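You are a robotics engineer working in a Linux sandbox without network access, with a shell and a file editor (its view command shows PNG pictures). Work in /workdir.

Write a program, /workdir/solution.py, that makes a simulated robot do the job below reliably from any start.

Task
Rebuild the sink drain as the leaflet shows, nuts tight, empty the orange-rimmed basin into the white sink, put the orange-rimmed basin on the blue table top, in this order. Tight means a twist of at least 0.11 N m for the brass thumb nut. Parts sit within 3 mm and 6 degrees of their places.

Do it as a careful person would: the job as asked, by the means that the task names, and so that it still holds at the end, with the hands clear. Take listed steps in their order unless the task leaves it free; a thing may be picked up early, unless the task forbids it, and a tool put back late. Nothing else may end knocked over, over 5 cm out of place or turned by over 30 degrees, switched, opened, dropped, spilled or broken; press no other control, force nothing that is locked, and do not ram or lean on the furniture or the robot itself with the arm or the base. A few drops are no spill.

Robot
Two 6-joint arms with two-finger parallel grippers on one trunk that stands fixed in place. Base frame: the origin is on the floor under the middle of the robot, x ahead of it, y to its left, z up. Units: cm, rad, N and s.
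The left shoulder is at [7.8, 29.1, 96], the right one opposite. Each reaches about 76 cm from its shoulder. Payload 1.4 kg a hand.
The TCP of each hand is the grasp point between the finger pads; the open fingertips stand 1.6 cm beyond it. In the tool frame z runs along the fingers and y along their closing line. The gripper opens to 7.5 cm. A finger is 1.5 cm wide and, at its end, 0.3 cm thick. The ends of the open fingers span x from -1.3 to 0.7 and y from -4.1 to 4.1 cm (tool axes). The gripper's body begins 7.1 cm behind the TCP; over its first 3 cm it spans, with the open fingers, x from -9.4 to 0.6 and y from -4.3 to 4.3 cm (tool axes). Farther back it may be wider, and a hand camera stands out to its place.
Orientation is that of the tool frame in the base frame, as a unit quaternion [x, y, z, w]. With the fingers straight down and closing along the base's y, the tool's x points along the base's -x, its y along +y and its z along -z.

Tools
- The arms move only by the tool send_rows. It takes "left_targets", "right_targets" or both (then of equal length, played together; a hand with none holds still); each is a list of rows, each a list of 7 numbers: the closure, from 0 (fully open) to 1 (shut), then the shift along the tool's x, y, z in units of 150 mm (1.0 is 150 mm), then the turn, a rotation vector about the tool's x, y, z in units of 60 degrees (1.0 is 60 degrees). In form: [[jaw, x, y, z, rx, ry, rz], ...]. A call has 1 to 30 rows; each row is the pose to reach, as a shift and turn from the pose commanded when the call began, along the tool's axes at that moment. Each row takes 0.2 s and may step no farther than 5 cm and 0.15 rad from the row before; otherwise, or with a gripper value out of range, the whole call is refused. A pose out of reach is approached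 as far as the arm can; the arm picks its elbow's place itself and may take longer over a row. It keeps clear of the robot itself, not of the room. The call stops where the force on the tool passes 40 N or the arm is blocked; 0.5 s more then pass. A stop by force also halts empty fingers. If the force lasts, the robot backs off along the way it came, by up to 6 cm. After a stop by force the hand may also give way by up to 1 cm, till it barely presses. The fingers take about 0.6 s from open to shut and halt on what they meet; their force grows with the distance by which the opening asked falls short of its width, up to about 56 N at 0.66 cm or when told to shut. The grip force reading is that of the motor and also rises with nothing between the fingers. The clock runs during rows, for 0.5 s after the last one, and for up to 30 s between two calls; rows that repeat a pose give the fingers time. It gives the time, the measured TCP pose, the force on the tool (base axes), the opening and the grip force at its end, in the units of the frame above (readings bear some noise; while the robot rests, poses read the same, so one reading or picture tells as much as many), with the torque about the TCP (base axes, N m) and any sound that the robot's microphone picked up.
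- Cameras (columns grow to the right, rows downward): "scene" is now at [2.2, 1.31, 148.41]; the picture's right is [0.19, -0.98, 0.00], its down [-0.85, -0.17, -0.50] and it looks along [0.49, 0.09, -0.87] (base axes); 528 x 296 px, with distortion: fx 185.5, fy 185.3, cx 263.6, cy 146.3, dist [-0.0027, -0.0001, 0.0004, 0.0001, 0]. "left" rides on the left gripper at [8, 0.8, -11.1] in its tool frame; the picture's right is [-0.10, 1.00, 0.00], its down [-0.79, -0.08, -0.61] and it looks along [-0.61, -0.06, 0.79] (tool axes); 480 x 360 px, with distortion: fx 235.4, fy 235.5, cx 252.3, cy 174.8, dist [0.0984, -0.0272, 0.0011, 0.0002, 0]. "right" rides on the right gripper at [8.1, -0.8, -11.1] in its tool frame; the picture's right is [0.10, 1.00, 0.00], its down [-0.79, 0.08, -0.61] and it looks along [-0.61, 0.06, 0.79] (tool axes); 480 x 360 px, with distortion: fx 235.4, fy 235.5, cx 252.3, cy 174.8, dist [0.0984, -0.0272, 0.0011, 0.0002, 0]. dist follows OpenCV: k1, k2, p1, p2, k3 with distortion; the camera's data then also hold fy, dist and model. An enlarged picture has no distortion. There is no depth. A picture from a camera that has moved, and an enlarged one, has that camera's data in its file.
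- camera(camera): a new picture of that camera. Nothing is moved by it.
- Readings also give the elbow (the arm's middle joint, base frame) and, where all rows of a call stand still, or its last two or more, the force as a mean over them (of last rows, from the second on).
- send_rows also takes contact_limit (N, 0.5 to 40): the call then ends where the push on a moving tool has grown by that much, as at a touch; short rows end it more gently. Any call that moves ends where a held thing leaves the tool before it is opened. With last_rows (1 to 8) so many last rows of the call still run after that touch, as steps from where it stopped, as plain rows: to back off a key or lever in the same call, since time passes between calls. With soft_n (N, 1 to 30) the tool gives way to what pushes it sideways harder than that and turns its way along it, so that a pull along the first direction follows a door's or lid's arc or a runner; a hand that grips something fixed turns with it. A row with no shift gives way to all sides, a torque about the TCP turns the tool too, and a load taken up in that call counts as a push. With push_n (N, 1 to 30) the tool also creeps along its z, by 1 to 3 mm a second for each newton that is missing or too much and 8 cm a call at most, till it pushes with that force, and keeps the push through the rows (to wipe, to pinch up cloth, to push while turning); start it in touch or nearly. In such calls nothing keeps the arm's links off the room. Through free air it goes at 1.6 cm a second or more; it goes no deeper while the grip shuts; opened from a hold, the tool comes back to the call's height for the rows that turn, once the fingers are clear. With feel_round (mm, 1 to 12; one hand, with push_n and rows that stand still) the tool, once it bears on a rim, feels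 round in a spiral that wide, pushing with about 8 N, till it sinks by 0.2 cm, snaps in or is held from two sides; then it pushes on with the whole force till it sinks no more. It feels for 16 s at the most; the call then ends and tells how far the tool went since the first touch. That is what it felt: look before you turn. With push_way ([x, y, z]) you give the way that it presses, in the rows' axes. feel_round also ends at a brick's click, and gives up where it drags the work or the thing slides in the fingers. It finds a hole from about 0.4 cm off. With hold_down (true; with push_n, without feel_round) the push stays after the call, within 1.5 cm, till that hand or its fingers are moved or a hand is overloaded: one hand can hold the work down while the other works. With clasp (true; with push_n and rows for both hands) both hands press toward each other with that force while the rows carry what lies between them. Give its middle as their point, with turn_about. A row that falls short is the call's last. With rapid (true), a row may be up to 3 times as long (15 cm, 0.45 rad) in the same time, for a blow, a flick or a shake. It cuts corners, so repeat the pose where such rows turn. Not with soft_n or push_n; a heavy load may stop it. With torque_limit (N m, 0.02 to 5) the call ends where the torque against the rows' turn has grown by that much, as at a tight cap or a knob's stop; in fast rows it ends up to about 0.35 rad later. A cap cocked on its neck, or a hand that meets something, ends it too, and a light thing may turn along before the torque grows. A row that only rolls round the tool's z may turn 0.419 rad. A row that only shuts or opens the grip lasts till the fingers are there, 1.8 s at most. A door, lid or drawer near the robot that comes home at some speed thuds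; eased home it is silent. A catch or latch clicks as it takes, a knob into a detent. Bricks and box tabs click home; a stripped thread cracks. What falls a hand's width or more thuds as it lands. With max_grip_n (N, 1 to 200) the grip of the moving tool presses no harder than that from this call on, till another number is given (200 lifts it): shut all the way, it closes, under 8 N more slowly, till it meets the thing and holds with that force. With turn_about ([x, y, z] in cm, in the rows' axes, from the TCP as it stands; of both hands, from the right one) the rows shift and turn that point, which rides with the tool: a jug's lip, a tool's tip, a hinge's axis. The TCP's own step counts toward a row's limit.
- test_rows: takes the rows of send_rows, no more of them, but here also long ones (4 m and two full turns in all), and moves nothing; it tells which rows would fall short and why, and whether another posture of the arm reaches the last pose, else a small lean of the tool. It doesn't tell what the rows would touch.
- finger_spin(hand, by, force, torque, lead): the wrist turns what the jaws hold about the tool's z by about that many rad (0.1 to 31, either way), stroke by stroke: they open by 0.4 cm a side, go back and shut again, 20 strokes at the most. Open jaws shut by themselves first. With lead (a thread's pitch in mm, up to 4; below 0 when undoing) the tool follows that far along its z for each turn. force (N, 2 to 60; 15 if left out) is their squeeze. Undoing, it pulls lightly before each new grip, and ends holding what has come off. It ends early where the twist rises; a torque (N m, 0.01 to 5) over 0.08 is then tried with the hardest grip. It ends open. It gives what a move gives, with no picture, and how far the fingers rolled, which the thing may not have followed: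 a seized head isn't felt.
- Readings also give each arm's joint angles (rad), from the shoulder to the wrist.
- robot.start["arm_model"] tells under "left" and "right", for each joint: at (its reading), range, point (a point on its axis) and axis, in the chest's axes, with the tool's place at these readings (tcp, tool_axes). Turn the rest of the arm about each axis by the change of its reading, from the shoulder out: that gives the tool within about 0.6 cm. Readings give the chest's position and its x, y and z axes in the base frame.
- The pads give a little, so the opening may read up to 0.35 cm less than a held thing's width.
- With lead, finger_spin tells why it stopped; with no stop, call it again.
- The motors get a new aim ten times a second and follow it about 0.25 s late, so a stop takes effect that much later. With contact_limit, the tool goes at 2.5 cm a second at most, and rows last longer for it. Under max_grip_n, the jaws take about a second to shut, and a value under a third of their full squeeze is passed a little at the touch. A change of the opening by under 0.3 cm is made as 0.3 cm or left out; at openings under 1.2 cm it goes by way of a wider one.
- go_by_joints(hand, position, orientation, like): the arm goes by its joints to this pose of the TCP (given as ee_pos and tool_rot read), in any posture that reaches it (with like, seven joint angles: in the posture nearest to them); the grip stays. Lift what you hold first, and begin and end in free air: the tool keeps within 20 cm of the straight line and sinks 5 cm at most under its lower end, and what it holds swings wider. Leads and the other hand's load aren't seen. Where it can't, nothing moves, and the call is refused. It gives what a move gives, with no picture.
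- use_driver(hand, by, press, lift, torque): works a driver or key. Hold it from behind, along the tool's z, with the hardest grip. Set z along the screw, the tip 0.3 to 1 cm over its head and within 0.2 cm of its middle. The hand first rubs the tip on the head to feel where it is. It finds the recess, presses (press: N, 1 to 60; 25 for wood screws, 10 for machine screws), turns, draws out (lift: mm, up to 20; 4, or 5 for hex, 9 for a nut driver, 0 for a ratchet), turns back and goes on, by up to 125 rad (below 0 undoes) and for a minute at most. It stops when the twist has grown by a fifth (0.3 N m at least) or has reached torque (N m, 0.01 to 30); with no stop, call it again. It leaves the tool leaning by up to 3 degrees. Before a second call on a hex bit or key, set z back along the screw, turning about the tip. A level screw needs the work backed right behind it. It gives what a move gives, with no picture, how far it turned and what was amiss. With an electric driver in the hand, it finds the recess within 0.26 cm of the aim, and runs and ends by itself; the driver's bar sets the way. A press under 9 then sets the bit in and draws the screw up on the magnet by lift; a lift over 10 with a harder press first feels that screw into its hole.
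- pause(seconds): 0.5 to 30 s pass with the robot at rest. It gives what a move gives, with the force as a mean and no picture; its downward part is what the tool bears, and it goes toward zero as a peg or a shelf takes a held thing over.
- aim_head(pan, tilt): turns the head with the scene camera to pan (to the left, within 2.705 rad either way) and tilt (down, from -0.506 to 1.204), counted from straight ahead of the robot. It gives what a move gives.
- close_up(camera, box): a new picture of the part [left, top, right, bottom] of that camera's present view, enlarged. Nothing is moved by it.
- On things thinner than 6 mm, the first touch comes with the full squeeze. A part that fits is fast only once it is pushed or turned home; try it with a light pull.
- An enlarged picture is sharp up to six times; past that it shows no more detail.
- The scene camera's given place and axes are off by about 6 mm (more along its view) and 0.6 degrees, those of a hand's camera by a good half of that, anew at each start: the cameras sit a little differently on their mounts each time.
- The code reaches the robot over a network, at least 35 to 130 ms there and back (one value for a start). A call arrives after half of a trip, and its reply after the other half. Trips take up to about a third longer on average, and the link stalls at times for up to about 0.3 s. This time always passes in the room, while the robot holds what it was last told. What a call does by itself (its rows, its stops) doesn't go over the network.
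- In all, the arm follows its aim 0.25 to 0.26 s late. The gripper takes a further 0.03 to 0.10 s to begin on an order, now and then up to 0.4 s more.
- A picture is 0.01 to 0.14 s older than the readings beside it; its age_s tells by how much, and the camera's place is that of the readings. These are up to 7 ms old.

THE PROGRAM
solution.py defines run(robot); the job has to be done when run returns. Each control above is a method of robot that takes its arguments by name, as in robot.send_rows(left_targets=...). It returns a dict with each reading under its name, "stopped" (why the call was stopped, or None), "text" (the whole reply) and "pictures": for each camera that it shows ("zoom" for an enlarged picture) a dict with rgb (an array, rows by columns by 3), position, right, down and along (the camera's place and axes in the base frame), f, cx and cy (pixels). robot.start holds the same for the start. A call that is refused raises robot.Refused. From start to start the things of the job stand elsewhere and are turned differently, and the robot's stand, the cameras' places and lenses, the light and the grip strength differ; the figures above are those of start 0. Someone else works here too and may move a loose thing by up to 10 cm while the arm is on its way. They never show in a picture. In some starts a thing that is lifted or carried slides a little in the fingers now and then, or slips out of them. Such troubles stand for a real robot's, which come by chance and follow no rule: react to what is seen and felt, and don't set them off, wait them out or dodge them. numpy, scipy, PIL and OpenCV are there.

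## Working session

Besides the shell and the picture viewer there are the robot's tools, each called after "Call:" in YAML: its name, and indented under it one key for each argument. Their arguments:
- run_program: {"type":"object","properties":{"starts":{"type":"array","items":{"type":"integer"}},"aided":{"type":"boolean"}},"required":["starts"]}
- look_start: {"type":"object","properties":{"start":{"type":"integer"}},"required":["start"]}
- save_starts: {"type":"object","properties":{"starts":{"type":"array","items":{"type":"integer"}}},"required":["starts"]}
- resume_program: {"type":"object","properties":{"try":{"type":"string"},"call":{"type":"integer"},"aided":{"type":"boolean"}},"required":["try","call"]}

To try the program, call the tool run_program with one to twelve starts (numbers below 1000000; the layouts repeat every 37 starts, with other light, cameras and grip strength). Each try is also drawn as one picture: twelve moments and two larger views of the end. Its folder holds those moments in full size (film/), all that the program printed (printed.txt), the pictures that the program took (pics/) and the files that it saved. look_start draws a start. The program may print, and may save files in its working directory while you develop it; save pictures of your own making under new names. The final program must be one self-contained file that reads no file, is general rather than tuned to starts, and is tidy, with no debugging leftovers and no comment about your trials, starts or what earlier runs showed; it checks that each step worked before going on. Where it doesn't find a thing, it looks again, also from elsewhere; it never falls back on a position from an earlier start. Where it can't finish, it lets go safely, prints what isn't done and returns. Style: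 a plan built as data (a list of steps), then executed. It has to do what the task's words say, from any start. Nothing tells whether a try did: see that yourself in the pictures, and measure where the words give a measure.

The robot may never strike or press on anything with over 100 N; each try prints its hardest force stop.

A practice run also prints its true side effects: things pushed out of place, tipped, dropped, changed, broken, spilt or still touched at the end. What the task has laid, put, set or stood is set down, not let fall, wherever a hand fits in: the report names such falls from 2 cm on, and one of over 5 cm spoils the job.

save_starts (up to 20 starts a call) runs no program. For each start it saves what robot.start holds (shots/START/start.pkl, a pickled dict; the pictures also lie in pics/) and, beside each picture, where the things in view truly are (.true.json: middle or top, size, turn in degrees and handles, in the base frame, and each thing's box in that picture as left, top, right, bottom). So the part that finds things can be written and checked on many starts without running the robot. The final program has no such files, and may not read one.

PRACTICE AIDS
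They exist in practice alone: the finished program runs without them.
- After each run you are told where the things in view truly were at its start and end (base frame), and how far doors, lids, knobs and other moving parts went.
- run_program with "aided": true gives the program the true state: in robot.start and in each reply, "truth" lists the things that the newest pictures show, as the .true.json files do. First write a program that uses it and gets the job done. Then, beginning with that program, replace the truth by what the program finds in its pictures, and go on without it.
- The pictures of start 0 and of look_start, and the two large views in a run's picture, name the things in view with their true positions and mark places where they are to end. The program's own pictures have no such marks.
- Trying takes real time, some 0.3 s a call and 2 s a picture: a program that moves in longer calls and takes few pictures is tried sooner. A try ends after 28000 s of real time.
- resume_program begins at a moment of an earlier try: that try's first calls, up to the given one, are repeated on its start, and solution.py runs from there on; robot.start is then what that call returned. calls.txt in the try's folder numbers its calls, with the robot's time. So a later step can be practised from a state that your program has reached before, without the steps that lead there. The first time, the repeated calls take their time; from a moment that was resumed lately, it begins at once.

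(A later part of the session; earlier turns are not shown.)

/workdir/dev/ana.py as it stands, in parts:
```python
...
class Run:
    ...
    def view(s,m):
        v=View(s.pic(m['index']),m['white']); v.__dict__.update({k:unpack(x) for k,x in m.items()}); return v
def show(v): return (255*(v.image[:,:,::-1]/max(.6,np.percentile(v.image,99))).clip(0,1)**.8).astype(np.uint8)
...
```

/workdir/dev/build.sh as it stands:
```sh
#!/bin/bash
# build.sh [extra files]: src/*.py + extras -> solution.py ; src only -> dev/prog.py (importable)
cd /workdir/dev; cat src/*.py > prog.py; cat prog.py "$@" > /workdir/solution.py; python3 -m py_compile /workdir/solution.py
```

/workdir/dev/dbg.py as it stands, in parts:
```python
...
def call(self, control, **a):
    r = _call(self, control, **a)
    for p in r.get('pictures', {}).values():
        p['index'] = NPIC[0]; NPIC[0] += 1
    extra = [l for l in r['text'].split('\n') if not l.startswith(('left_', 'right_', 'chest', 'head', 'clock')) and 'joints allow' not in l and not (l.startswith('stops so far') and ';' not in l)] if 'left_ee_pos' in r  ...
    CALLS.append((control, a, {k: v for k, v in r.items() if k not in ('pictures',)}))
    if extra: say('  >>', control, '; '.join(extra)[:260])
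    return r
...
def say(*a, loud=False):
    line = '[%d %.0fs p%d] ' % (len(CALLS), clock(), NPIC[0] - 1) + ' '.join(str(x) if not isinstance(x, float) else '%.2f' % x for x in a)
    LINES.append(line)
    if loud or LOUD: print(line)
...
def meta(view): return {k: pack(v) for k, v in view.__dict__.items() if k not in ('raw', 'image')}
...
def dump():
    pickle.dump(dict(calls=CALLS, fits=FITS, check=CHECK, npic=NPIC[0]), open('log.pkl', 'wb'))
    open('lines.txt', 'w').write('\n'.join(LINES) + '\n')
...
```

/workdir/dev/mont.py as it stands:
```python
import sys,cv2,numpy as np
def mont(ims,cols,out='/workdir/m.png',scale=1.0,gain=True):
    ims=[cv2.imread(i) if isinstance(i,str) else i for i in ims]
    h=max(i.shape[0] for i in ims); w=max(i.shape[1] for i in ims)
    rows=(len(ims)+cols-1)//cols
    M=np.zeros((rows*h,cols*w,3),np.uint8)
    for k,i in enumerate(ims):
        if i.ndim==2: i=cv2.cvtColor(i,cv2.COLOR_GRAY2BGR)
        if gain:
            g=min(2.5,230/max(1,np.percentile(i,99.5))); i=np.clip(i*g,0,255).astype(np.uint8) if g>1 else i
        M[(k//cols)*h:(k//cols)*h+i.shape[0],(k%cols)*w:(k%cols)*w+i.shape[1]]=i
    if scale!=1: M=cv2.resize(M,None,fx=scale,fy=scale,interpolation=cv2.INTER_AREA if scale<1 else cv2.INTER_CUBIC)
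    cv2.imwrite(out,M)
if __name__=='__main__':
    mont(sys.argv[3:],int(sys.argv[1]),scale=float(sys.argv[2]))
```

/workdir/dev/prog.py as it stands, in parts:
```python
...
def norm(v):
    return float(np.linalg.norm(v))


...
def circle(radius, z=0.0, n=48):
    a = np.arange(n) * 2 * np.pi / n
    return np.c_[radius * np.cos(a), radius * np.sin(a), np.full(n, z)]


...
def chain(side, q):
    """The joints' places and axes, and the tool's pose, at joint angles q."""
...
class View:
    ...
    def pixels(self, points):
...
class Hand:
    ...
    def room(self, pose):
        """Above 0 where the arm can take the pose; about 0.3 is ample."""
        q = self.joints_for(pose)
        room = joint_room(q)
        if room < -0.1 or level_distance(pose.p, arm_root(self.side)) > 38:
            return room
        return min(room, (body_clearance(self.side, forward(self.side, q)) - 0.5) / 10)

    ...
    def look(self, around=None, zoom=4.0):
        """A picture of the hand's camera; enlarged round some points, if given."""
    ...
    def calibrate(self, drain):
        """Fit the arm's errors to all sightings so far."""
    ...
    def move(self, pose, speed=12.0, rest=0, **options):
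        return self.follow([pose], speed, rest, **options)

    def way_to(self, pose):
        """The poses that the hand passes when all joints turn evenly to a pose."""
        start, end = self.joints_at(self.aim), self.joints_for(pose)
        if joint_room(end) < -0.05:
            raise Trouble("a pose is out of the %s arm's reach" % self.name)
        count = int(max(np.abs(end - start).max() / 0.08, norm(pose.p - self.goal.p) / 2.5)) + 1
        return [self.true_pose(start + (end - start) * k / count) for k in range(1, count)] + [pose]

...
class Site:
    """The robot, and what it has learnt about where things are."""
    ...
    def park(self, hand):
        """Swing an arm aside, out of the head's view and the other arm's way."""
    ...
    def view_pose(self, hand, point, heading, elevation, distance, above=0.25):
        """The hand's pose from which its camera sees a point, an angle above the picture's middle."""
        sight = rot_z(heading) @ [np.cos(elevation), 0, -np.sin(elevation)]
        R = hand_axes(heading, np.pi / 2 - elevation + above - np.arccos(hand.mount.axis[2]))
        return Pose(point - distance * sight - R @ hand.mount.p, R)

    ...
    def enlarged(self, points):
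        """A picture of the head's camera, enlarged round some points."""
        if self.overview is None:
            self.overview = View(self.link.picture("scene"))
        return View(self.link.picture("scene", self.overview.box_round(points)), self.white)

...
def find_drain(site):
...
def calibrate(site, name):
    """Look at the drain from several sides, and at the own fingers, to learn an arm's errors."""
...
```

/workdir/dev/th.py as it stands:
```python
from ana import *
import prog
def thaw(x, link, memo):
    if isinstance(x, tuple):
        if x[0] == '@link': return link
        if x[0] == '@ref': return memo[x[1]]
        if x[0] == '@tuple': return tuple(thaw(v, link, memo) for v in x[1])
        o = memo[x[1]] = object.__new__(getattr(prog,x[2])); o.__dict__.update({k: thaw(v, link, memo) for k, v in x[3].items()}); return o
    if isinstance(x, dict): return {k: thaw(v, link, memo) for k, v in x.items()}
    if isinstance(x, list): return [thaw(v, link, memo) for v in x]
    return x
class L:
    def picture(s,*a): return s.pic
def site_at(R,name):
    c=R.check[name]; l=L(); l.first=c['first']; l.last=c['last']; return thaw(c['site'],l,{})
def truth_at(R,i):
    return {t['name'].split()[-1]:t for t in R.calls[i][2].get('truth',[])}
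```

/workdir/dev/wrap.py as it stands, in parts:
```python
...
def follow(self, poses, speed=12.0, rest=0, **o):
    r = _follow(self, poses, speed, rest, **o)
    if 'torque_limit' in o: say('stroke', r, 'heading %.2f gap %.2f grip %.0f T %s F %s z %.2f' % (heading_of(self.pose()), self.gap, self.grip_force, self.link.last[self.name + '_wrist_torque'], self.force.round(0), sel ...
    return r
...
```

Call:
run_program:
  starts: [1,2,4,5,7,8,10,13]
  aided: true

```text
start 1: the program ran to its end; ended at 332 s after 158 calls; force stops 0; side effects: none; picture: runs/041_start1/film.png
truly, at the start (base frame, cm): teal trap cup middle [49.6, 16.8, 76.0], turned -38.0 degrees; orange float ball middle [44.6, 33.5, 75.1], turned -16.0 degrees; black seal ring middle [40.5, 25.5, 74.4], turned 169.0 degrees; blue dip funnel middle [58.5, 22.4, 75.7], turned -53.0 degrees; yellow hair sieve middle [39.5, 48.7, 74.7], turned 149.0 degrees; cream drain grate middle [55.4, 37.0, 75.1], turned -18.0 degrees; brass thumb nut middle [36.7, 35.5, 74.7], turned -50.0 degrees; brass thumb nut middle [31.3, 21.0, 74.7], turned -17.0 degrees; orange-rimmed basin middle [52.6, -47.5, 79.8], turned -40.0 degrees; blue table top top [57.9, -5.0, 74.0], turned -90.0 degrees; grey ball rest middle [30.9, 28.0, 74.2], turned -90.0 degrees
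truly, at the end (base frame, cm): teal trap cup middle [46.9, -5.0, 61.3], turned -35.0 degrees; orange float ball middle [46.9, -5.0, 60.8], turned -37.0 degrees; black seal ring middle [40.5, 25.5, 74.4], turned 169.0 degrees; blue dip funnel middle [58.5, 22.4, 75.7], turned -53.0 degrees; yellow hair sieve middle [39.5, 48.7, 74.7], turned 149.0 degrees; cream drain grate middle [55.4, 37.0, 75.1], turned -18.0 degrees; brass thumb nut middle [36.7, 35.5, 74.7], turned -50.0 degrees; brass thumb nut middle [31.3, 21.0, 74.7], turned -17.0 degrees; orange-rimmed basin middle [52.6, -47.5, 79.8], turned -40.0 degrees; blue table top top [57.9, -5.0, 74.0], turned -90.0 degrees; grey ball rest middle [30.9, 28.0, 74.2], turned -90.0 degrees
truly, parts that move: long wall tap lever turns from 0 (shut) to 80 (open) degrees: 0 at the start, 0 to 0 on the way, 0 at the end
[157 326s p36] FAILED put in the float ball the right arm did not get where it should

start 2: the program ran to its end; ended at 679 s after 357 calls; force stops 0; side effects: none; picture: runs/041_start2/film.png
truly, at the start (base frame, cm): teal trap cup middle [28.4, 18.5, 76.0], turned 51.0 degrees; orange float ball middle [53.4, 11.5, 75.5], turned -47.0 degrees; black seal ring middle [36.3, 16.5, 74.4], turned 88.0 degrees; blue dip funnel middle [62.3, 20.3, 75.7], turned 109.0 degrees; yellow hair sieve middle [44.2, 22.7, 74.7], turned -106.0 degrees; cream drain grate middle [55.5, 43.1, 75.1], turned 123.0 degrees; brass thumb nut middle [33.5, 41.5, 74.7], turned 119.0 degrees; brass thumb nut middle [42.6, 39.2, 74.7], turned 68.0 degrees; orange-rimmed basin middle [50.1, -48.1, 79.8], turned -15.0 degrees; blue table top top [62.9, -5.0, 74.0], turned -90.0 degrees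; grey ball rest middle [35.9, 28.0, 74.2], turned -90.0 degrees
truly, at the end (base frame, cm): teal trap cup middle [51.8, -5.0, 61.3], turned 3.0 degrees; orange float ball middle [51.2, -5.2, 60.8], turned -98.0 degrees; black seal ring middle [52.3, -5.3, 65.2], turned 21.0 degrees; blue dip funnel middle [62.3, 20.3, 75.7], turned 109.0 degrees; yellow hair sieve middle [44.2, 22.7, 74.7], turned -106.0 degrees; cream drain grate middle [55.5, 43.1, 75.1], turned 123.0 degrees; brass thumb nut middle [33.5, 41.5, 74.7], turned 119.0 degrees; brass thumb nut middle [42.6, 39.2, 74.7], turned 68.0 degrees; orange-rimmed basin middle [50.1, -48.1, 79.8], turned -15.0 degrees; blue table top top [62.9, -5.0, 74.0], turned -90.0 degrees; grey ball rest middle [35.9, 28.0, 74.2], turned -90.0 degrees
The ball lies in the cup, but 8 mm off its middle.
[356 673s p82] FAILED put in the seal ring the ring was not found

start 4: the program ran to its end; ended at 1093 s after 504 calls; force stops 0; side effects: none; picture: runs/041_start4/film.png
truly, at the start (base frame, cm): teal trap cup middle [56.4, 34.2, 76.0], turned 26.0 degrees; orange float ball middle [45.9, 13.2, 75.1], turned -75.0 degrees; black seal ring middle [46.3, 44.1, 74.4], turned -17.0 degrees; blue dip funnel middle [44.8, 26.6, 75.7], turned -74.0 degrees; yellow hair sieve middle [32.5, 15.2, 74.7], turned 176.0 degrees; cream drain grate middle [60.1, 22.5, 75.1], turned -142.0 degrees; brass thumb nut middle [47.2, 35.8, 74.7], turned -164.0 degrees; brass thumb nut middle [39.4, 17.9, 74.7], turned -144.0 degrees; orange-rimmed basin middle [55.3, -51.2, 79.8], turned 28.0 degrees; blue table top top [62.9, -10.0, 74.0], turned -90.0 degrees; grey ball rest middle [35.9, 23.0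, 74.2], turned -90.0 degrees
truly, at the end (base frame, cm): teal trap cup middle [51.8, -10.1, 61.3], turned 0.0 degrees; orange float ball middle [51.9, -10.3, 60.8], turned -86.0 degrees; black seal ring middle [51.8, -10.1, 64.5], turned -43.0 degrees; blue dip funnel middle [51.9, -10.1, 64.0], turned -100.0 degrees; yellow hair sieve middle [51.9, -10.0, 65.5], turned 138.0 degrees; cream drain grate middle [52.0, -10.0, 67.5], turned -90.0 degrees; brass thumb nut middle [51.9, -13.9, 67.5], turned 114.0 degrees; brass thumb nut middle [51.9, -6.1, 67.5], turned -176.0 degrees; orange-rimmed basin middle [55.6, -52.0, 79.8], turned 24.0 degrees; blue table top top [62.9, -10.0, 74.0], turned -90.0 degrees; grey ball rest middle [35.9, 23.0, 74.2], turned -90.0 degrees
truly, parts that move: long wall tap lever turns from 0 (shut) to 80 (open) degrees: 0 at the start, 0 to 0 on the way, 0 at the end
[504 1093s p92] DONE

start 5: the program ran to its end; ended at 1048 s after 484 calls; force stops 0; side effects: spilled 4 ml or g; picture: runs/041_start5/film.png
truly, at the start (base frame, cm): teal trap cup middle [34.7, 16.7, 76.0], turned -156.0 degrees; orange float ball middle [27.0, 5.7, 75.5], turned 153.0 degrees; black seal ring middle [31.8, 34.3, 74.4], turned -16.0 degrees; blue dip funnel middle [60.0, 8.3, 75.7], turned 28.0 degrees; yellow hair sieve middle [43.3, 15.4, 74.7], turned 40.0 degrees; cream drain grate middle [53.9, 32.7, 75.1], turned 134.0 degrees; brass thumb nut middle [62.5, 19.3, 74.7], turned 69.0 degrees; brass thumb nut middle [44.9, 44.2, 74.7], turned -47.0 degrees; orange-rimmed basin middle [45.0, -53.5, 79.8], turned -60.0 degrees; blue table top top [57.9, -10.0, 74.0], turned -90.0 degrees; grey ball rest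 middle [30.9, 23.0, 74.2], turned -90.0 degrees
truly, at the end (base frame, cm): teal trap cup middle [46.9, -10.0, 61.3], turned 151.0 degrees; black seal ring middle [46.8, -10.0, 64.5], turned -106.0 degrees; blue dip funnel middle [46.9, -10.1, 64.0], turned 5.0 degrees; yellow hair sieve middle [46.8, -10.1, 65.5], turned 11.0 degrees; cream drain grate middle [46.8, -10.0, 67.5], turned 90.0 degrees; brass thumb nut middle [46.9, -6.1, 67.5], turned 33.0 degrees; brass thumb nut middle [46.9, -13.9, 67.5], turned -131.0 degrees; orange-rimmed basin middle [44.1, -53.8, 79.8], turned -65.0 degrees; blue table top top [57.9, -10.0, 74.0], turned -90.0 degrees; grey ball rest middle [30.9, 23.0, 74.2], turned -90.0 degrees
truly, parts that move: long wall tap lever turns from 0 (shut) to 80 (open) degrees: 0 at the start, 0 to 0 on the way, 0 at the end
[484 1048s p90] DONE

start 7: the program ran to its end; ended at 1108 s after 544 calls; force stops 0; side effects: none; picture: runs/041_start7/film.png
truly, at the start (base frame, cm): teal trap cup middle [32.1, 36.2, 76.0], turned 59.0 degrees; orange float ball middle [26.1, 39.7, 75.1], turned -110.0 degrees; black seal ring middle [36.5, 44.6, 74.4], turned -80.0 degrees; blue dip funnel middle [48.6, 17.5, 75.7], turned 158.0 degrees; yellow hair sieve middle [40.2, 27.4, 74.7], turned 62.0 degrees; cream drain grate middle [56.2, 32.9, 75.1], turned 176.0 degrees; brass thumb nut middle [26.4, 27.8, 74.7], turned 163.0 degrees; brass thumb nut middle [34.4, 20.4, 74.7], turned -154.0 degrees; orange-rimmed basin middle [47.0, -46.1, 79.8], turned -157.0 degrees; blue table top top [57.9, -5.0, 74.0], turned -90.0 degrees; grey ball rest middle [30.9, 28.0, 74.2], turned -90.0 degrees
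truly, at the end (base frame, cm): teal trap cup middle [47.0, -5.1, 61.3], turned 27.0 degrees; orange float ball middle [46.8, -5.2, 60.8], turned 158.0 degrees; black seal ring middle [46.8, -5.0, 64.5], turned -159.0 degrees; blue dip funnel middle [46.9, -5.1, 64.0], turned 135.0 degrees; yellow hair sieve middle [46.8, -5.1, 65.5], turned 21.0 degrees; cream drain grate middle [46.9, -5.1, 67.5], turned 91.0 degrees; brass thumb nut middle [46.9, -8.9, 67.5], turned 165.0 degrees; brass thumb nut middle [46.9, -1.1, 67.5], turned 167.0 degrees; orange-rimmed basin middle [47.5, -46.4, 79.8], turned -158.0 degrees; blue table top top [57.9, -5.0, 74.0], turned -90.0 degrees; grey ball rest middle [30.9, 28.0, 74.2], turned -90.0 degrees
truly, parts that move: long wall tap lever turns from 0 (shut) to 80 (open) degrees: 0 at the start, 0 to 0 on the way, 0 at the end
[544 1108s p100] DONE

start 8: the program ran to its end; ended at 1038 s after 482 calls; force stops 0; side effects: none; picture: runs/041_start8/film.png
truly, at the start (base frame, cm): teal trap cup middle [39.6, 29.0, 76.0], turned -125.0 degrees; orange float ball middle [35.4, 18.0, 75.1], turned 4.0 degrees; black seal ring middle [26.7, 24.0, 74.4], turned 95.0 degrees; blue dip funnel middle [53.6, 18.7, 75.7], turned -1.0 degrees; yellow hair sieve middle [24.1, 42.1, 74.7], turned 6.0 degrees; cream drain grate middle [40.0, 43.8, 75.1], turned -134.0 degrees; brass thumb nut middle [47.2, 21.2, 74.7], turned 28.0 degrees; brass thumb nut middle [40.2, 23.4, 74.7], turned -88.0 degrees; orange-rimmed basin middle [41.0, -43.5, 79.8], turned -162.0 degrees; blue table top top [52.9, 0.0, 74.0], turned -90.0 degrees; grey ball rest middle [25.9, 33.0, 74.2], turned -90.0 degrees
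truly, at the end (base frame, cm): teal trap cup middle [41.9, 0.0, 61.3], turned -132.0 degrees; orange float ball middle [42.0, -0.1, 60.8], turned 55.0 degrees; black seal ring middle [41.9, -0.2, 64.5], turned -104.0 degrees; blue dip funnel middle [41.9, -0.2, 64.0], turned -29.0 degrees; yellow hair sieve middle [42.1, -0.2, 65.5], turned 2.0 degrees; cream drain grate middle [41.9, -0.1, 67.5], turned 91.0 degrees; brass thumb nut middle [41.9, 3.9, 67.5], turned -13.0 degrees; brass thumb nut middle [41.9, -3.9, 67.5], turned -139.0 degrees; orange-rimmed basin middle [40.5, -43.9, 79.8], turned -165.0 degrees; blue table top top [52.9, 0.0, 74.0], turned -90.0 degrees; grey ball rest middle [25.9, 33.0, 74.2], turned -90.0 degrees
truly, parts that move: long wall tap lever turns from 0 (shut) to 80 (open) degrees: 0 at the start, 0 to 0 on the way, 0 at the end
[482 1037s p96] DONE

start 10: the program ran to its end; ended at 977 s after 472 calls; force stops 0; side effects: none; picture: runs/041_start10/film.png
truly, at the start (base frame, cm): teal trap cup middle [28.2, 44.1, 76.0], turned 100.0 degrees; orange float ball middle [35.2, 42.8, 75.1], turned 32.0 degrees; black seal ring middle [35.8, 29.5, 74.4], turned 67.0 degrees; blue dip funnel middle [52.5, 29.6, 75.7], turned 30.0 degrees; yellow hair sieve middle [36.3, 53.8, 74.7], turned -77.0 degrees; cream drain grate middle [53.5, 40.1, 75.1], turned 84.0 degrees; brass thumb nut middle [26.6, 55.2, 74.7], turned 45.0 degrees; brass thumb nut middle [50.3, 48.9, 74.7], turned -25.0 degrees; orange-rimmed basin middle [46.2, -35.4, 79.8], turned -70.0 degrees; blue table top top [52.9, 5.0, 74.0], turned -90.0 degrees; grey ball rest middle [25.9, 38.0, 74.2], turned -90.0 degrees
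truly, at the end (base frame, cm): teal trap cup middle [42.0, 5.1, 61.3], turned 29.0 degrees; orange float ball middle [41.8, 5.0, 60.8], turned -29.0 degrees; black seal ring middle [41.9, 5.0, 64.5], turned 8.0 degrees; blue dip funnel middle [41.9, 4.8, 64.0], turned -15.0 degrees; yellow hair sieve middle [41.9, 4.9, 65.5], turned -154.0 degrees; cream drain grate middle [41.9, 5.1, 67.5], turned 88.0 degrees; brass thumb nut middle [41.9, 1.1, 67.5], turned -61.0 degrees; brass thumb nut middle [41.9, 8.9, 67.5], turned -92.0 degrees; orange-rimmed basin middle [46.1, -35.9, 79.8], turned -72.0 degrees; blue table top top [52.9, 5.0, 74.0], turned -90.0 degrees; grey ball rest middle [25.9, 38.0, 74.2], turned -90.0 degrees
[472 977s p92] DONE

start 13: the program ran to its end; ended at 1060 s after 531 calls; force stops 0; side effects: none; picture: runs/041_start13/film.png
truly, at the start (base frame, cm): teal trap cup middle [52.0, 47.1, 76.0], turned -30.0 degrees; orange float ball middle [36.5, 46.5, 75.1], turned -5.0 degrees; black seal ring middle [33.4, 29.6, 74.4], turned 50.0 degrees; blue dip funnel middle [48.5, 24.7, 75.7], turned 64.0 degrees; yellow hair sieve middle [28.7, 49.1, 74.7], turned -45.0 degrees; cream drain grate middle [46.1, 36.5, 75.1], turned -79.0 degrees; brass thumb nut middle [43.2, 54.4, 74.7], turned -49.0 degrees; brass thumb nut middle [36.5, 37.6, 74.7], turned -12.0 degrees; orange-rimmed basin middle [46.2, -32.8, 79.8], turned -13.0 degrees; blue table top top [57.9, 5.0, 74.0], turned -90.0 degrees; grey ball rest middle [30.9, 38.0, 74.2], turned -90.0 degrees
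truly, at the end (base frame, cm): teal trap cup middle [46.8, 5.0, 61.3], turned -60.0 degrees; orange float ball middle [46.7, 5.0, 60.8], turned -50.0 degrees; black seal ring middle [46.9, 4.8, 64.5], turned -5.0 degrees; blue dip funnel middle [47.0, 4.9, 64.0], turned 28.0 degrees; yellow hair sieve middle [47.0, 4.8, 65.5], turned -129.0 degrees; cream drain grate middle [46.9, 4.9, 67.5], turned -90.0 degrees; brass thumb nut middle [46.9, 1.1, 67.5], turned -120.0 degrees; brass thumb nut middle [46.9, 8.9, 67.5], turned -74.0 degrees; orange-rimmed basin middle [45.6, -33.7, 79.8], turned -19.0 degrees; blue table top top [57.9, 5.0, 74.0], turned -90.0 degrees; grey ball rest middle [30.9, 38.0, 74.2], turned -90.0 degrees
[531 1060s p98] DONE
```

```bash
cd /workdir; for s in 2 4 5 7 8 10 13; do echo "== $s"; grep -v "fit#" runs/041_start$s/lines.txt | awk '/===== put in the float/,/===== put in the seal/' | grep -E "sight_in_drain|roll_ball|TROUBLE" | sed -E 's/^\[[0-9]+ ([0-9]+)s (p[0-9]+)\]/\1 \2/; s/ y-?[0-9.]+ t[0-9]+//; s/< sight_in_drain//; s/ball \[0. 0. 0.\] = //; s/ t0.00//' | grep -v "> roll" | cut -c1-100; done; grep -v "fit#" runs/041_start1/lines.txt | awk '/===== put in the float/,/===== put in the seal/' | awk '/< let_go/{f=1} f' | head -12 | cut -c1-250
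```

```text
== 2
209 p31   R P[0.13 0.74 0.  ]  ball[52.2 -4.5 60.8]
211 p32   R P[0.17 0.72 0.  ]  ball[52.2 -4.5 60.8]
234 p33 < roll_ball = None  ball[51.3 -5.4 60.8]
241 p34   R P[-0.7  -0.31  0.  ]  ball[51.3 -5.4 60.8]
266 p35 < roll_ball = None  ball[51.7 -5.7 60.8]
274 p36   R P[-0.28 -0.6  -0.  ]  ball[51.7 -5.7 60.8]
298 p37 < roll_ball = None  ball[51.9 -5.8 60.8]
305 p38   R P[-0.02 -0.6   0.  ]  ball[51.9 -5.8 60.8]
328 p39 < roll_ball = None  ball[52.2 -5.6 60.8]
335 p40   R P[ 0.29 -0.44  0.  ]  ball[52.2 -5.6 60.8]
357 p41 < roll_ball = None  ball[51.2 -5.2 60.8]
363 p42   R P[-0.84 -0.07  0.  ]  ball[51.2 -5.2 60.8]
== 4
203 p31   R P[ 0.53 -0.17  0.  ]  ball[ 52.3 -10.3  60.8]
206 p32   R P[ 0.51 -0.17 -0.  ]  ball[ 52.3 -10.3  60.8]
226 p33 < roll_ball = None  ball[ 51.3 -10.2  60.8]
230 p34   R P[-0.7  -0.11  0.  ]  ball[ 51.3 -10.2  60.8]
250 p35 < roll_ball = None  ball[ 51.9 -10.3  60.8]
255 p36   R P[-0.04 -0.19  0.  ]  ball[ 51.9 -10.3  60.8]
== 5
195 p31   R P[ 0.01 -0.03  0.  ]  ball[ 46.9 -10.2  60.8]
197 p32   R P[ 0.01 -0.03  0.  ]  ball[ 46.9 -10.2  60.8]
== 7
205 p31   R P[-0.37 -0.49 -0.  ]  ball[46.5 -5.5 60.8]
208 p32   R P[-0.37 -0.49  0.  ]  ball[46.5 -5.5 60.8]
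230 p33 < roll_ball = None  ball[46.5 -5.1 60.8]
237 p34   R P[-0.3  -0.03  0.  ]  ball[46.5 -5.1 60.8]
258 p35 < roll_ball = None  ball[46.8 -5.2 60.8]
263 p36   R P[-0.06 -0.12  0.  ]  ball[46.8 -5.2 60.8]
== 8
197 p35   L P[ 0.19 -0.05  0.  ]  ball[42.  -0.1 60.8]
199 p36   L P[ 0.19 -0.06 -0.  ]  ball[42.  -0.1 60.8]
== 10
184 p33   L P[-0.1   0.63  0.  ]  ball[41.8  5.5 60.8]
186 p34   L P[-0.09  0.65  0.  ]  ball[41.8  5.5 60.8]
207 p35 < roll_ball = None  ball[41.8  5.  60.8]
213 p36   L P[-0.    0.01  0.  ]  ball[41.8  5.  60.8]
== 13
184 p31   L P[0.21 0.04 0.  ]  ball[47.1  4.9 60.8]
186 p32   L P[0.21 0.04 0.  ]  ball[47.1  4.9 60.8]
206 p33 < roll_ball = None  ball[46.5  5.  60.8]
213 p34   L P[-0.3   0.14  0.  ]  ball[46.5  5.  60.8]
234 p35 < roll_ball = None  ball[46.6  5.1 60.8]
240 p36   L P[-0.21  0.15 -0.  ]  ball[46.6  5.1 60.8]
260 p37 < roll_ball = None  ball[46.7  5.  60.8]
266 p38   L P[-0.17  0.12  0.  ]  ball[46.7  5.  60.8]
287 p39 < roll_ball = None  ball[46.7  5.  60.8]
293 p40   L P[-0.16  0.12  0.  ]  ball[46.7  5.  60.8]
[115 178s p30] < let_go = None  ball[46.9 -5.  60.8] y-37.0 t3
[119 195s p30]   >> send_rows the right forearm leant on something, up to 47 N; hardest press of base, trunk or arm so far: 46 N; stopped in row 14 (right hand): the arm was blocked (forearm on something outside); the commanded pose is now the measur
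[120 197s p30]   >> send_rows the right forearm leant on something, up to 43 N; hardest press of base, trunk or arm so far: 46 N; stopped in row 10 (right hand): the arm was blocked (forearm on something outside); the commanded pose is now the measur
[121 200s p30]   >> send_rows the right forearm leant on something, up to 42 N; hardest press of base, trunk or arm so far: 46 N; stopped in row 10 (right hand): the arm was blocked (forearm on something outside); the commanded pose is now the measur
[121 200s p30] TROUBLE the right arm did not get where it should ball[46.9 -5.  60.8] y-37.0 t3
[121 200s p30] > let_go  L 96.40
[121 200s p30] < let_go = None  ball[46.9 -5.  60.8] y-37.0 t3
[121 200s p30] > let_go  R 83.39
[121 200s p30] < let_go = None  ball[46.9 -5.  60.8] y-37.0 t3
[122 206s p30]   >> send_rows hardest press of base, trunk or arm so far: 46 N
[123 206s p31] survey grate[56.6 35.9] sieve[40.6 47.6] funnel[59.9 21.2] ring[41.6 24.4] nut[32.4 19.9] nut[37.8 34.4] ball[46.9 -5.  60.8] y-37.0 t3
[124 213s p31]   >> send_rows hardest press of base, trunk or arm so far: 46 N
```

```bash
cd /workdir; f(){ grep -v "fit#" runs/041_start$1/lines.txt | awk '/> roll_ball/{n++} n=='$2 | awk '/< roll_ball/{print; exit} {print}' | tail -7 | sed -E 's/^\[[0-9]+ ([0-9]+)s (p[0-9]+)\]//; s/ y-?[0-9.]+ t[0-9]+//; s/creep //; s/gap [-0-9.]+//' | cut -c1-130; }; for a in "2 1" "2 2" "2 3" "4 1" "4 2" "7 1" "10 1" "13 1" "13 2"; do echo "== $a $(grep -v 'fit#' runs/041_start${a% *}/lines.txt | awk '/> roll_ball/{n++} n=='${a#* } | grep -m1 sight_drain | sed -E 's/.*= (\[[^]]*\]).*/\1/')"; f $a; done
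```

```text
== 2 1 [50.75 -6.62 67.02]
 r tip [50.96 -6.15 63.23] miss [ 0.02  0.08 -0.  ] F [-1. -0.  1.]   ball[52.2 -4.5 60.8]
 r tip [51.07 -6.07 62.69] miss [-0.09 -0.   -0.06] F [-2. -0.  1.]   ball[52.2 -4.5 60.8]
 r tip [51.3  -5.92 62.37] miss [-0.32 -0.16 -0.74] F [-3. -1.  5.]   ball[52.3 -4.4 60.8]
 r tip [51.52 -6.03 62.44] miss [-0.63 -0.41 -0.84] F [-0. -0.  3.]   ball[52.5 -4.5 60.8]
 r tip [50.89 -6.93 62.22] miss [-0.09  0.11 -0.62] F [-2. -1.  3.]   ball[52.1 -5.  60.8]
 r tip [50.81 -7.25 62.18] miss [-0.1   0.06 -0.55] F [-1. -1.  2.]   ball[52.1 -5.2 60.8]
 < roll_ball = None  ball[51.3 -5.4 60.8]
== 2 2 [50.74 -6.64 67.01]
 r tip [50.38 -6.91 63.21] miss [-0.04  0.02 -0.  ] F [-0.  0.  1.]   ball[51.3 -5.4 60.8]
 r tip [50.42 -6.88 62.67] miss [-0.09 -0.01 -0.06] F [ 0. -0.  0.]   ball[51.3 -5.4 60.8]
 r tip [50.8  -6.67 62.34] miss [-0.46 -0.22 -0.74] F [-2. -2.  4.]   ball[51.5 -5.3 60.8]
 r tip [51.23 -6.04 62.33] miss [-0.54 -0.7  -0.74] F [-3. -1.  4.]   ball[51.8 -5.  60.8]
 r tip [51.44 -6.06 62.42] miss [-0.4  -0.52 -0.83] F [3. 2. 2.]   ball[51.9 -5.  60.8]
 r tip [51.43 -6.44 62.02] miss [-0.05  0.02 -0.4 ] F [-1. -1.  3.]   ball[51.7 -5.7 60.8]
 < roll_ball = None  ball[51.7 -5.7 60.8]
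== 2 3 [50.68 -6.6  67.  ]
 r tip [50.54 -7.12 63.19] miss [0.   0.02 0.01] F [-1. -0.  0.]   ball[51.7 -5.7 60.8]
 r tip [50.63 -7.11 62.57] miss [-0.09  0.    0.02] F [2. 2. 0.]   ball[51.7 -5.7 60.8]
 r tip [51.12 -6.8  62.39] miss [-0.57 -0.31 -0.8 ] F [-2. -2.  3.]   ball[52.  -5.6 60.8]
 r tip [51.12 -5.91 62.26] miss [-0.41 -0.85 -0.69] F [3. 2. 1.]   ball[51.9 -5.1 60.8]
 r tip [51.   -5.83 62.12] miss [-0.13 -0.58 -0.55] F [-2.  1.  4.]   ball[51.9 -5.  60.8]
 r tip [51.26 -6.08 61.99] miss [-0.22  0.01 -0.38] F [2. 1. 1.]   ball[51.9 -5.8 60.8]
 < roll_ball = None  ball[51.9 -5.8 60.8]
== 4 1 [52.27 -9.4  67.02]
 r tip [52.78 -9.55 63.22] miss [ 0.09  0.03 -0.  ] F [-2.  0. -0.]   ball[ 52.3 -10.3  60.8]
 r tip [52.9  -9.54 62.55] miss [-0.03  0.02  0.07] F [ 0. -1.  1.]   ball[ 52.3 -10.3  60.8]
 r tip [53.28 -9.32 62.28] miss [-0.42 -0.2  -0.66] F [-3. -2.  4.]   ball[ 52.6 -10.1  60.8]
 r tip [52.98 -9.09 62.2 ] miss [-0.46 -0.3  -0.61] F [-2. -0.  3.]   ball[ 52.5 -10.   60.8]
 r tip [52.4  -9.22 62.12] miss [-0.22 -0.07 -0.53] F [-2. -1.  3.]   ball[ 52.2 -10.   60.8]
 r tip [51.9  -9.01 62.13] miss [-0.06 -0.16 -0.52] F [-1. -1. -0.]   ball[ 51.9 -10.   60.8]
 < roll_ball = None  ball[ 51.3 -10.2  60.8]
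== 4 2 [52.25 -9.41 67.01]
 r tip [51.66 -9.53 63.18] miss [0.13 0.09 0.03] F [-2. -0.  1.]   ball[ 51.3 -10.2  60.8]
 r tip [51.83 -9.44 62.59] miss [-0.05 -0.01  0.02] F [-1. -0. -1.]   ball[ 51.3 -10.2  60.8]
 r tip [52.37 -9.1  62.28] miss [-0.58 -0.35 -0.68] F [2. 1. 1.]   ball[ 51.6 -10.1  60.8]
 r tip [52.89 -9.12 62.32] miss [-0.73 -0.26 -0.74] F [1. 1. 2.]   ball[ 51.9 -10.1  60.8]
 r tip [53.13 -9.29 62.34] miss [-0.58 -0.03 -0.75] F [1. 1. 3.]   ball[ 52.  -10.2  60.8]
 r tip [53.25 -9.3  62.38] miss [-0.33  0.04 -0.75] F [-1.  0.  3.]   ball[ 52.1 -10.2  60.8]
 < roll_ball = None  ball[ 51.9 -10.3  60.8]
== 7 1 [47.15 -5.08 67.  ]
 r tip [46.93 -5.55 63.17] miss [-0.01 -0.    0.02] F [-2. -1.  1.]   ball[46.5 -5.5 60.8]
 r tip [47.02 -5.55 62.67] miss [-0.1   0.   -0.07] F [ 0. -0.  1.]   ball[46.5 -5.5 60.8]
 r tip [47.49 -5.17 62.34] miss [-0.57 -0.38 -0.74] F [-1.  0.  3.]   ball[46.7 -5.3 60.8]
 r tip [47.92 -4.71 62.32] miss [-0.77 -0.54 -0.75] F [0. 1. 3.]   ball[46.9 -5.1 60.8]
 r tip [47.93 -4.51 62.33] miss [-0.55 -0.42 -0.75] F [1. 2. 4.]   ball[46.9 -4.9 60.8]
 r tip [47.69 -4.35 62.27] miss [-0.08 -0.29 -0.66] F [2. 1. 2.]   ball[46.8 -4.8 60.8]
 < roll_ball = None  ball[46.5 -5.1 60.8]
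== 10 1 [41.72  7.15 66.99]
 l tip [41.69  7.66 63.12] miss [0.05 0.02 0.07] F [-1.  1.  1.]   ball[41.8  5.5 60.8]
 l tip [41.78  7.69 62.49] miss [-0.04 -0.01  0.1 ] F [-0.  0.  1.]   ball[41.8  5.5 60.8]
 l tip [42.36  7.18 62.41] miss [-0.62  0.5  -0.82] F [-2.  1.  5.]   ball[42.2  5.3 60.8]
 l tip [42.47  6.95 62.43] miss [-0.68  0.35 -0.86] F [-0.  1.  5.]   ball[42.2  5.1 60.8]
 l tip [42.25  6.44 62.42] miss [-0.41  0.48 -0.85] F [ 2. -1.  4.]   ball[42.1  4.8 60.8]
 l tip [41.85  6.18 62.27] miss [ 0.05  0.36 -0.67] F [ 0. -1.  3.]   ball[41.9  4.7 60.8]
 < roll_ball = None  ball[41.8  5.  60.8]
== 13 1 [47.19  5.34 67.  ]
 l tip [47.4   5.39 63.12] miss [ 0.09 -0.06  0.06] F [0. 1. 0.]   ball[47.1  4.9 60.8]
 l tip [47.46  5.33 62.6 ] miss [ 0.03 -0.   -0.02] F [-1.  0.  0.]   ball[47.1  4.9 60.8]
 l tip [48.02  4.95 62.38] miss [-0.53  0.38 -0.8 ] F [-2.  0.  4.]   ball[47.4  4.7 60.8]
 l tip [47.76  5.07 62.33] miss [-0.42  0.23 -0.75] F [-2.  1.  4.]   ball[47.3  4.7 60.8]
 l tip [47.34  5.21 62.25] miss [-0.14  0.06 -0.68] F [-2.  2.  3.]   ball[47.   4.8 60.8]
 l tip [47.11  5.23 62.21] miss [-0.05  0.02 -0.63] F [-0.  1.  2.]   ball[46.9  4.8 60.8]
 < roll_ball = None  ball[46.5  5.  60.8]
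== 13 2 [47.21  5.29 67.05]
 l tip [46.9  5.3 63.3] miss [ 0.1   0.08 -0.07] F [ 1. -1. -0.]   ball[46.5  5.  60.8]
 l tip [46.92  5.43 62.6 ] miss [ 0.08 -0.05  0.03] F [-1.  1.  1.]   ball[46.5  5.  60.8]
 l tip [47.61  4.96 62.35] miss [-0.61  0.41 -0.72] F [0. 1. 3.]   ball[46.9  4.8 60.8]
 l tip [47.75  4.93 62.38] miss [-0.55  0.36 -0.76] F [0. 0. 5.]   ball[46.9  4.8 60.8]
 l tip [47.9   5.   62.38] miss [-0.5   0.2  -0.76] F [-2.  0.  5.]   ball[47.   4.8 60.8]
 l tip [47.92  4.82 62.43] miss [-0.33  0.28 -0.79] F [0. 0. 4.]   ball[47.1  4.8 60.8]
 < roll_ball = None  ball[46.6  5.1 60.8]
```

```bash
cd /workdir/dev; python3 - <<'E'
from th import *
R=Run('41.1')
for i in (117,118,119,120):
    c=R.calls[i][2]
    if 'right_ee_pos' in c:
        q=np.delete(np.array(c['right_joint angles']),2); print(i,c['right_ee_pos'],c['right_elbow'],q, chain(-1,q)[0][2:5].round(1).tolist())
E
ls ../runs/041_start1/film | head -20
```

```text
117 [51.2, -18.98, 90.27] [30.29, -26.51, 109.7] [0.14 1.02 0.62 1.53 1.51 0.97] [[30.3, -26.5, 109.7], [54.9, -23.1, 114.0], [54.7, -23.1, 106.6]]
118 [51.54, -9.72, 84.4] [29.7, -22.22, 109.1] [0.32 1.05 0.8  1.25 1.51 1.18] [[29.6, -22.2, 109.2], [53.6, -14.3, 108.3], [53.9, -14.2, 100.9]]
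119 [50.9, -9.59, 84.51] [29.9, -22.01, 108.51] [0.32 1.08 0.74 1.31 1.51 1.18] [[29.9, -22.0, 108.5], [53.9, -14.0, 108.2], [53.9, -14.0, 100.8]]
120 [50.62, -9.45, 84.64] [29.99, -21.89, 108.4] [0.33 1.08 0.73 1.33 1.51 1.18] [[30.0, -21.9, 108.4], [53.9, -13.8, 108.4], [53.9, -13.8, 101.0]]
00_0s.png
01_18s.png
02_35s.png
03_61s.png
04_79s.png
05_102s.png
06_123s.png
07_147s.png
08_177s.png
09_234s.png
10_279s.png
11_332s.png
```

```bash
cd /workdir; python3 - <<'E'
import json,glob
for f in sorted(glob.glob('shots/1/pics/*.true.json'))+sorted(glob.glob('shots/10/pics/*scene*.true.json')):
    t=json.load(open(f)); L=t if isinstance(t,list) else t.get('things',t)
    print(f,[x for x in L if 'tap' in str(x) or 'lever' in str(x)])
E
cd dev; python3 - <<'E'
from ana import *
import cv2
ims=[cv2.imread(f) for f in ('/workdir/runs/041_start1/film/09_234s.png','/workdir/runs/041_start1/film/10_279s.png')]
print(ims[0].shape); mont(ims,2,scale=1.0,gain=False)
E
```

```text
shots/1/pics/000_left.true.json []
shots/1/pics/000_right.true.json []
shots/1/pics/000_scene.true.json []
shots/10/pics/000_scene.true.json []
(400, 640, 3)
```

View /workdir/m.png

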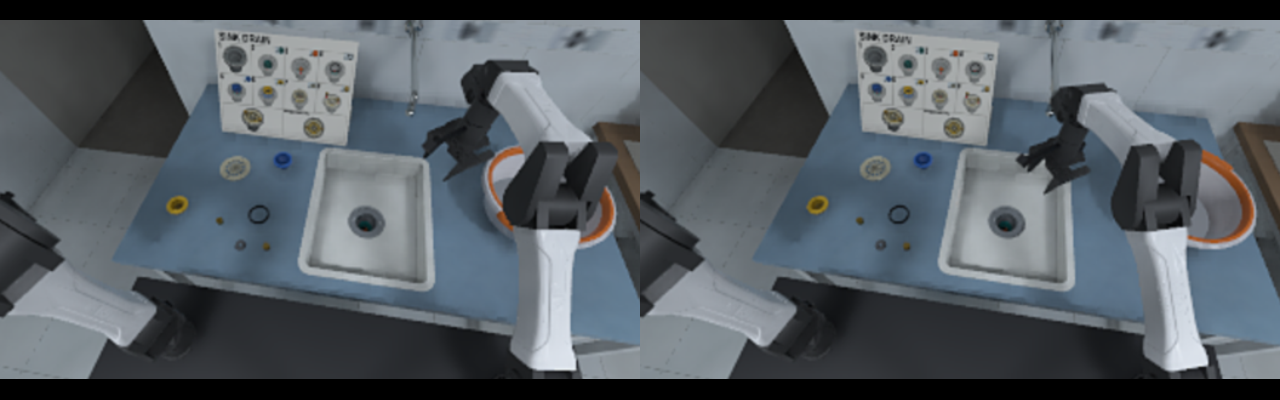

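```bash
cd /workdir/dev; cat > s5.py <<'E'
def run(robot):
    try:
        site = Site(robot); find_drain(site); calibrate(site, 'left'); hand = site.hands['left']; site.park(hand)
        P = site.drain + [20, -6, 33]; out = []
        site.link.call('aim_head', pan=-0.15, tilt=0.6); site.overview = None
        v = site.enlarged(P + np.array([[x, y, z] for x in (-12, 25) for y in (-8, 8) for z in (-10, 12)])); out.append(meta(v))
        for cam, hd in (([38, 32, 100], None), ([30, 5, 104], None)):
            cam = np.array(cam, float); d = P - cam; hd = np.arctan2(d[1], d[0])
            for above in (0, -.2, -.4, -.55):
                pose = site.view_pose(hand, P, hd, np.arctan2(-d[2], norm(d[:2])), norm(d), above)
                if hand.room(pose) > 0.05: break
            say(above, hand.room(pose), loud=True)
            if hand.room(pose) > 0.05: hand.follow(hand.way_to(pose), 15.); hand.move(pose, rest=2); out.append(meta(hand.look()))
        pickle.dump((site.drain, out), open('tap.pkl', 'wb'))
    except Exception:
        say(traceback.format_exc()[-900:], loud=True)
    finally: dump()
E
./build.sh dbg.py wrap.py s5.py
```

```text
(no output)
```

Call:
run_program:
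  starts: [1]

```text
start 1: the program ran to its end; ended at 62 s after 34 calls; force stops 0; side effects: none; picture: runs/042_start1/film.png
truly, at the start (base frame, cm): teal trap cup middle [49.6, 16.8, 76.0], turned -38.0 degrees; orange float ball middle [44.6, 33.5, 75.1], turned -16.0 degrees; black seal ring middle [40.5, 25.5, 74.4], turned 169.0 degrees; blue dip funnel middle [58.5, 22.4, 75.7], turned -53.0 degrees; yellow hair sieve middle [39.5, 48.7, 74.7], turned 149.0 degrees; cream drain grate middle [55.4, 37.0, 75.1], turned -18.0 degrees; brass thumb nut middle [36.7, 35.5, 74.7], turned -50.0 degrees; brass thumb nut middle [31.3, 21.0, 74.7], turned -17.0 degrees; orange-rimmed basin middle [52.6, -47.5, 79.8], turned -40.0 degrees; blue table top top [57.9, -5.0, 74.0], turned -90.0 degrees; grey ball rest middle [30.9, 28.0, 74.2], turned -90.0 degrees
truly, at the end (base frame, cm): teal trap cup middle [43.6, 20.1, 76.0], turned -41.0 degrees; orange-rimmed basin middle [52.6, -47.5, 79.8], turned -40.0 degrees
[28 52s p13] 0 0.73
[31 57s p14] 0 0.60
```

```bash
cd /workdir/dev; cat > g7.py <<'E'
from th import *
R=Run('42.1'); drain,M=pickle.load(open(R.dir+'/tap.pkl','rb')); V=[R.view(m) for m in M]
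if __name__=='__main__':
    ims=[]
    for v in V:
        im=cv2.resize(show(v),None,fx=1.5,fy=1.5,interpolation=cv2.INTER_CUBIC)
        for p in (drain+[16,-6,28],drain+[16,-6,33],drain+[45,-6,33]): cv2.circle(im,tuple(np.int32(v.pixels(p)*1.5).tolist()),3,(0,0,255),-1)
        ims.append(im); print(im.shape, v.camera.p)
    mont(ims,2,scale=1,gain=False); print(drain)
E
python3 g7.py
```

```text
(444, 792, 3) [  4.61  -1.39 152.14]
(540, 720, 3) [37.92 32.22 99.83]
(540, 720, 3) [ 29.64   4.96 104.05]
[48.04 -6.38 67.  ]
```

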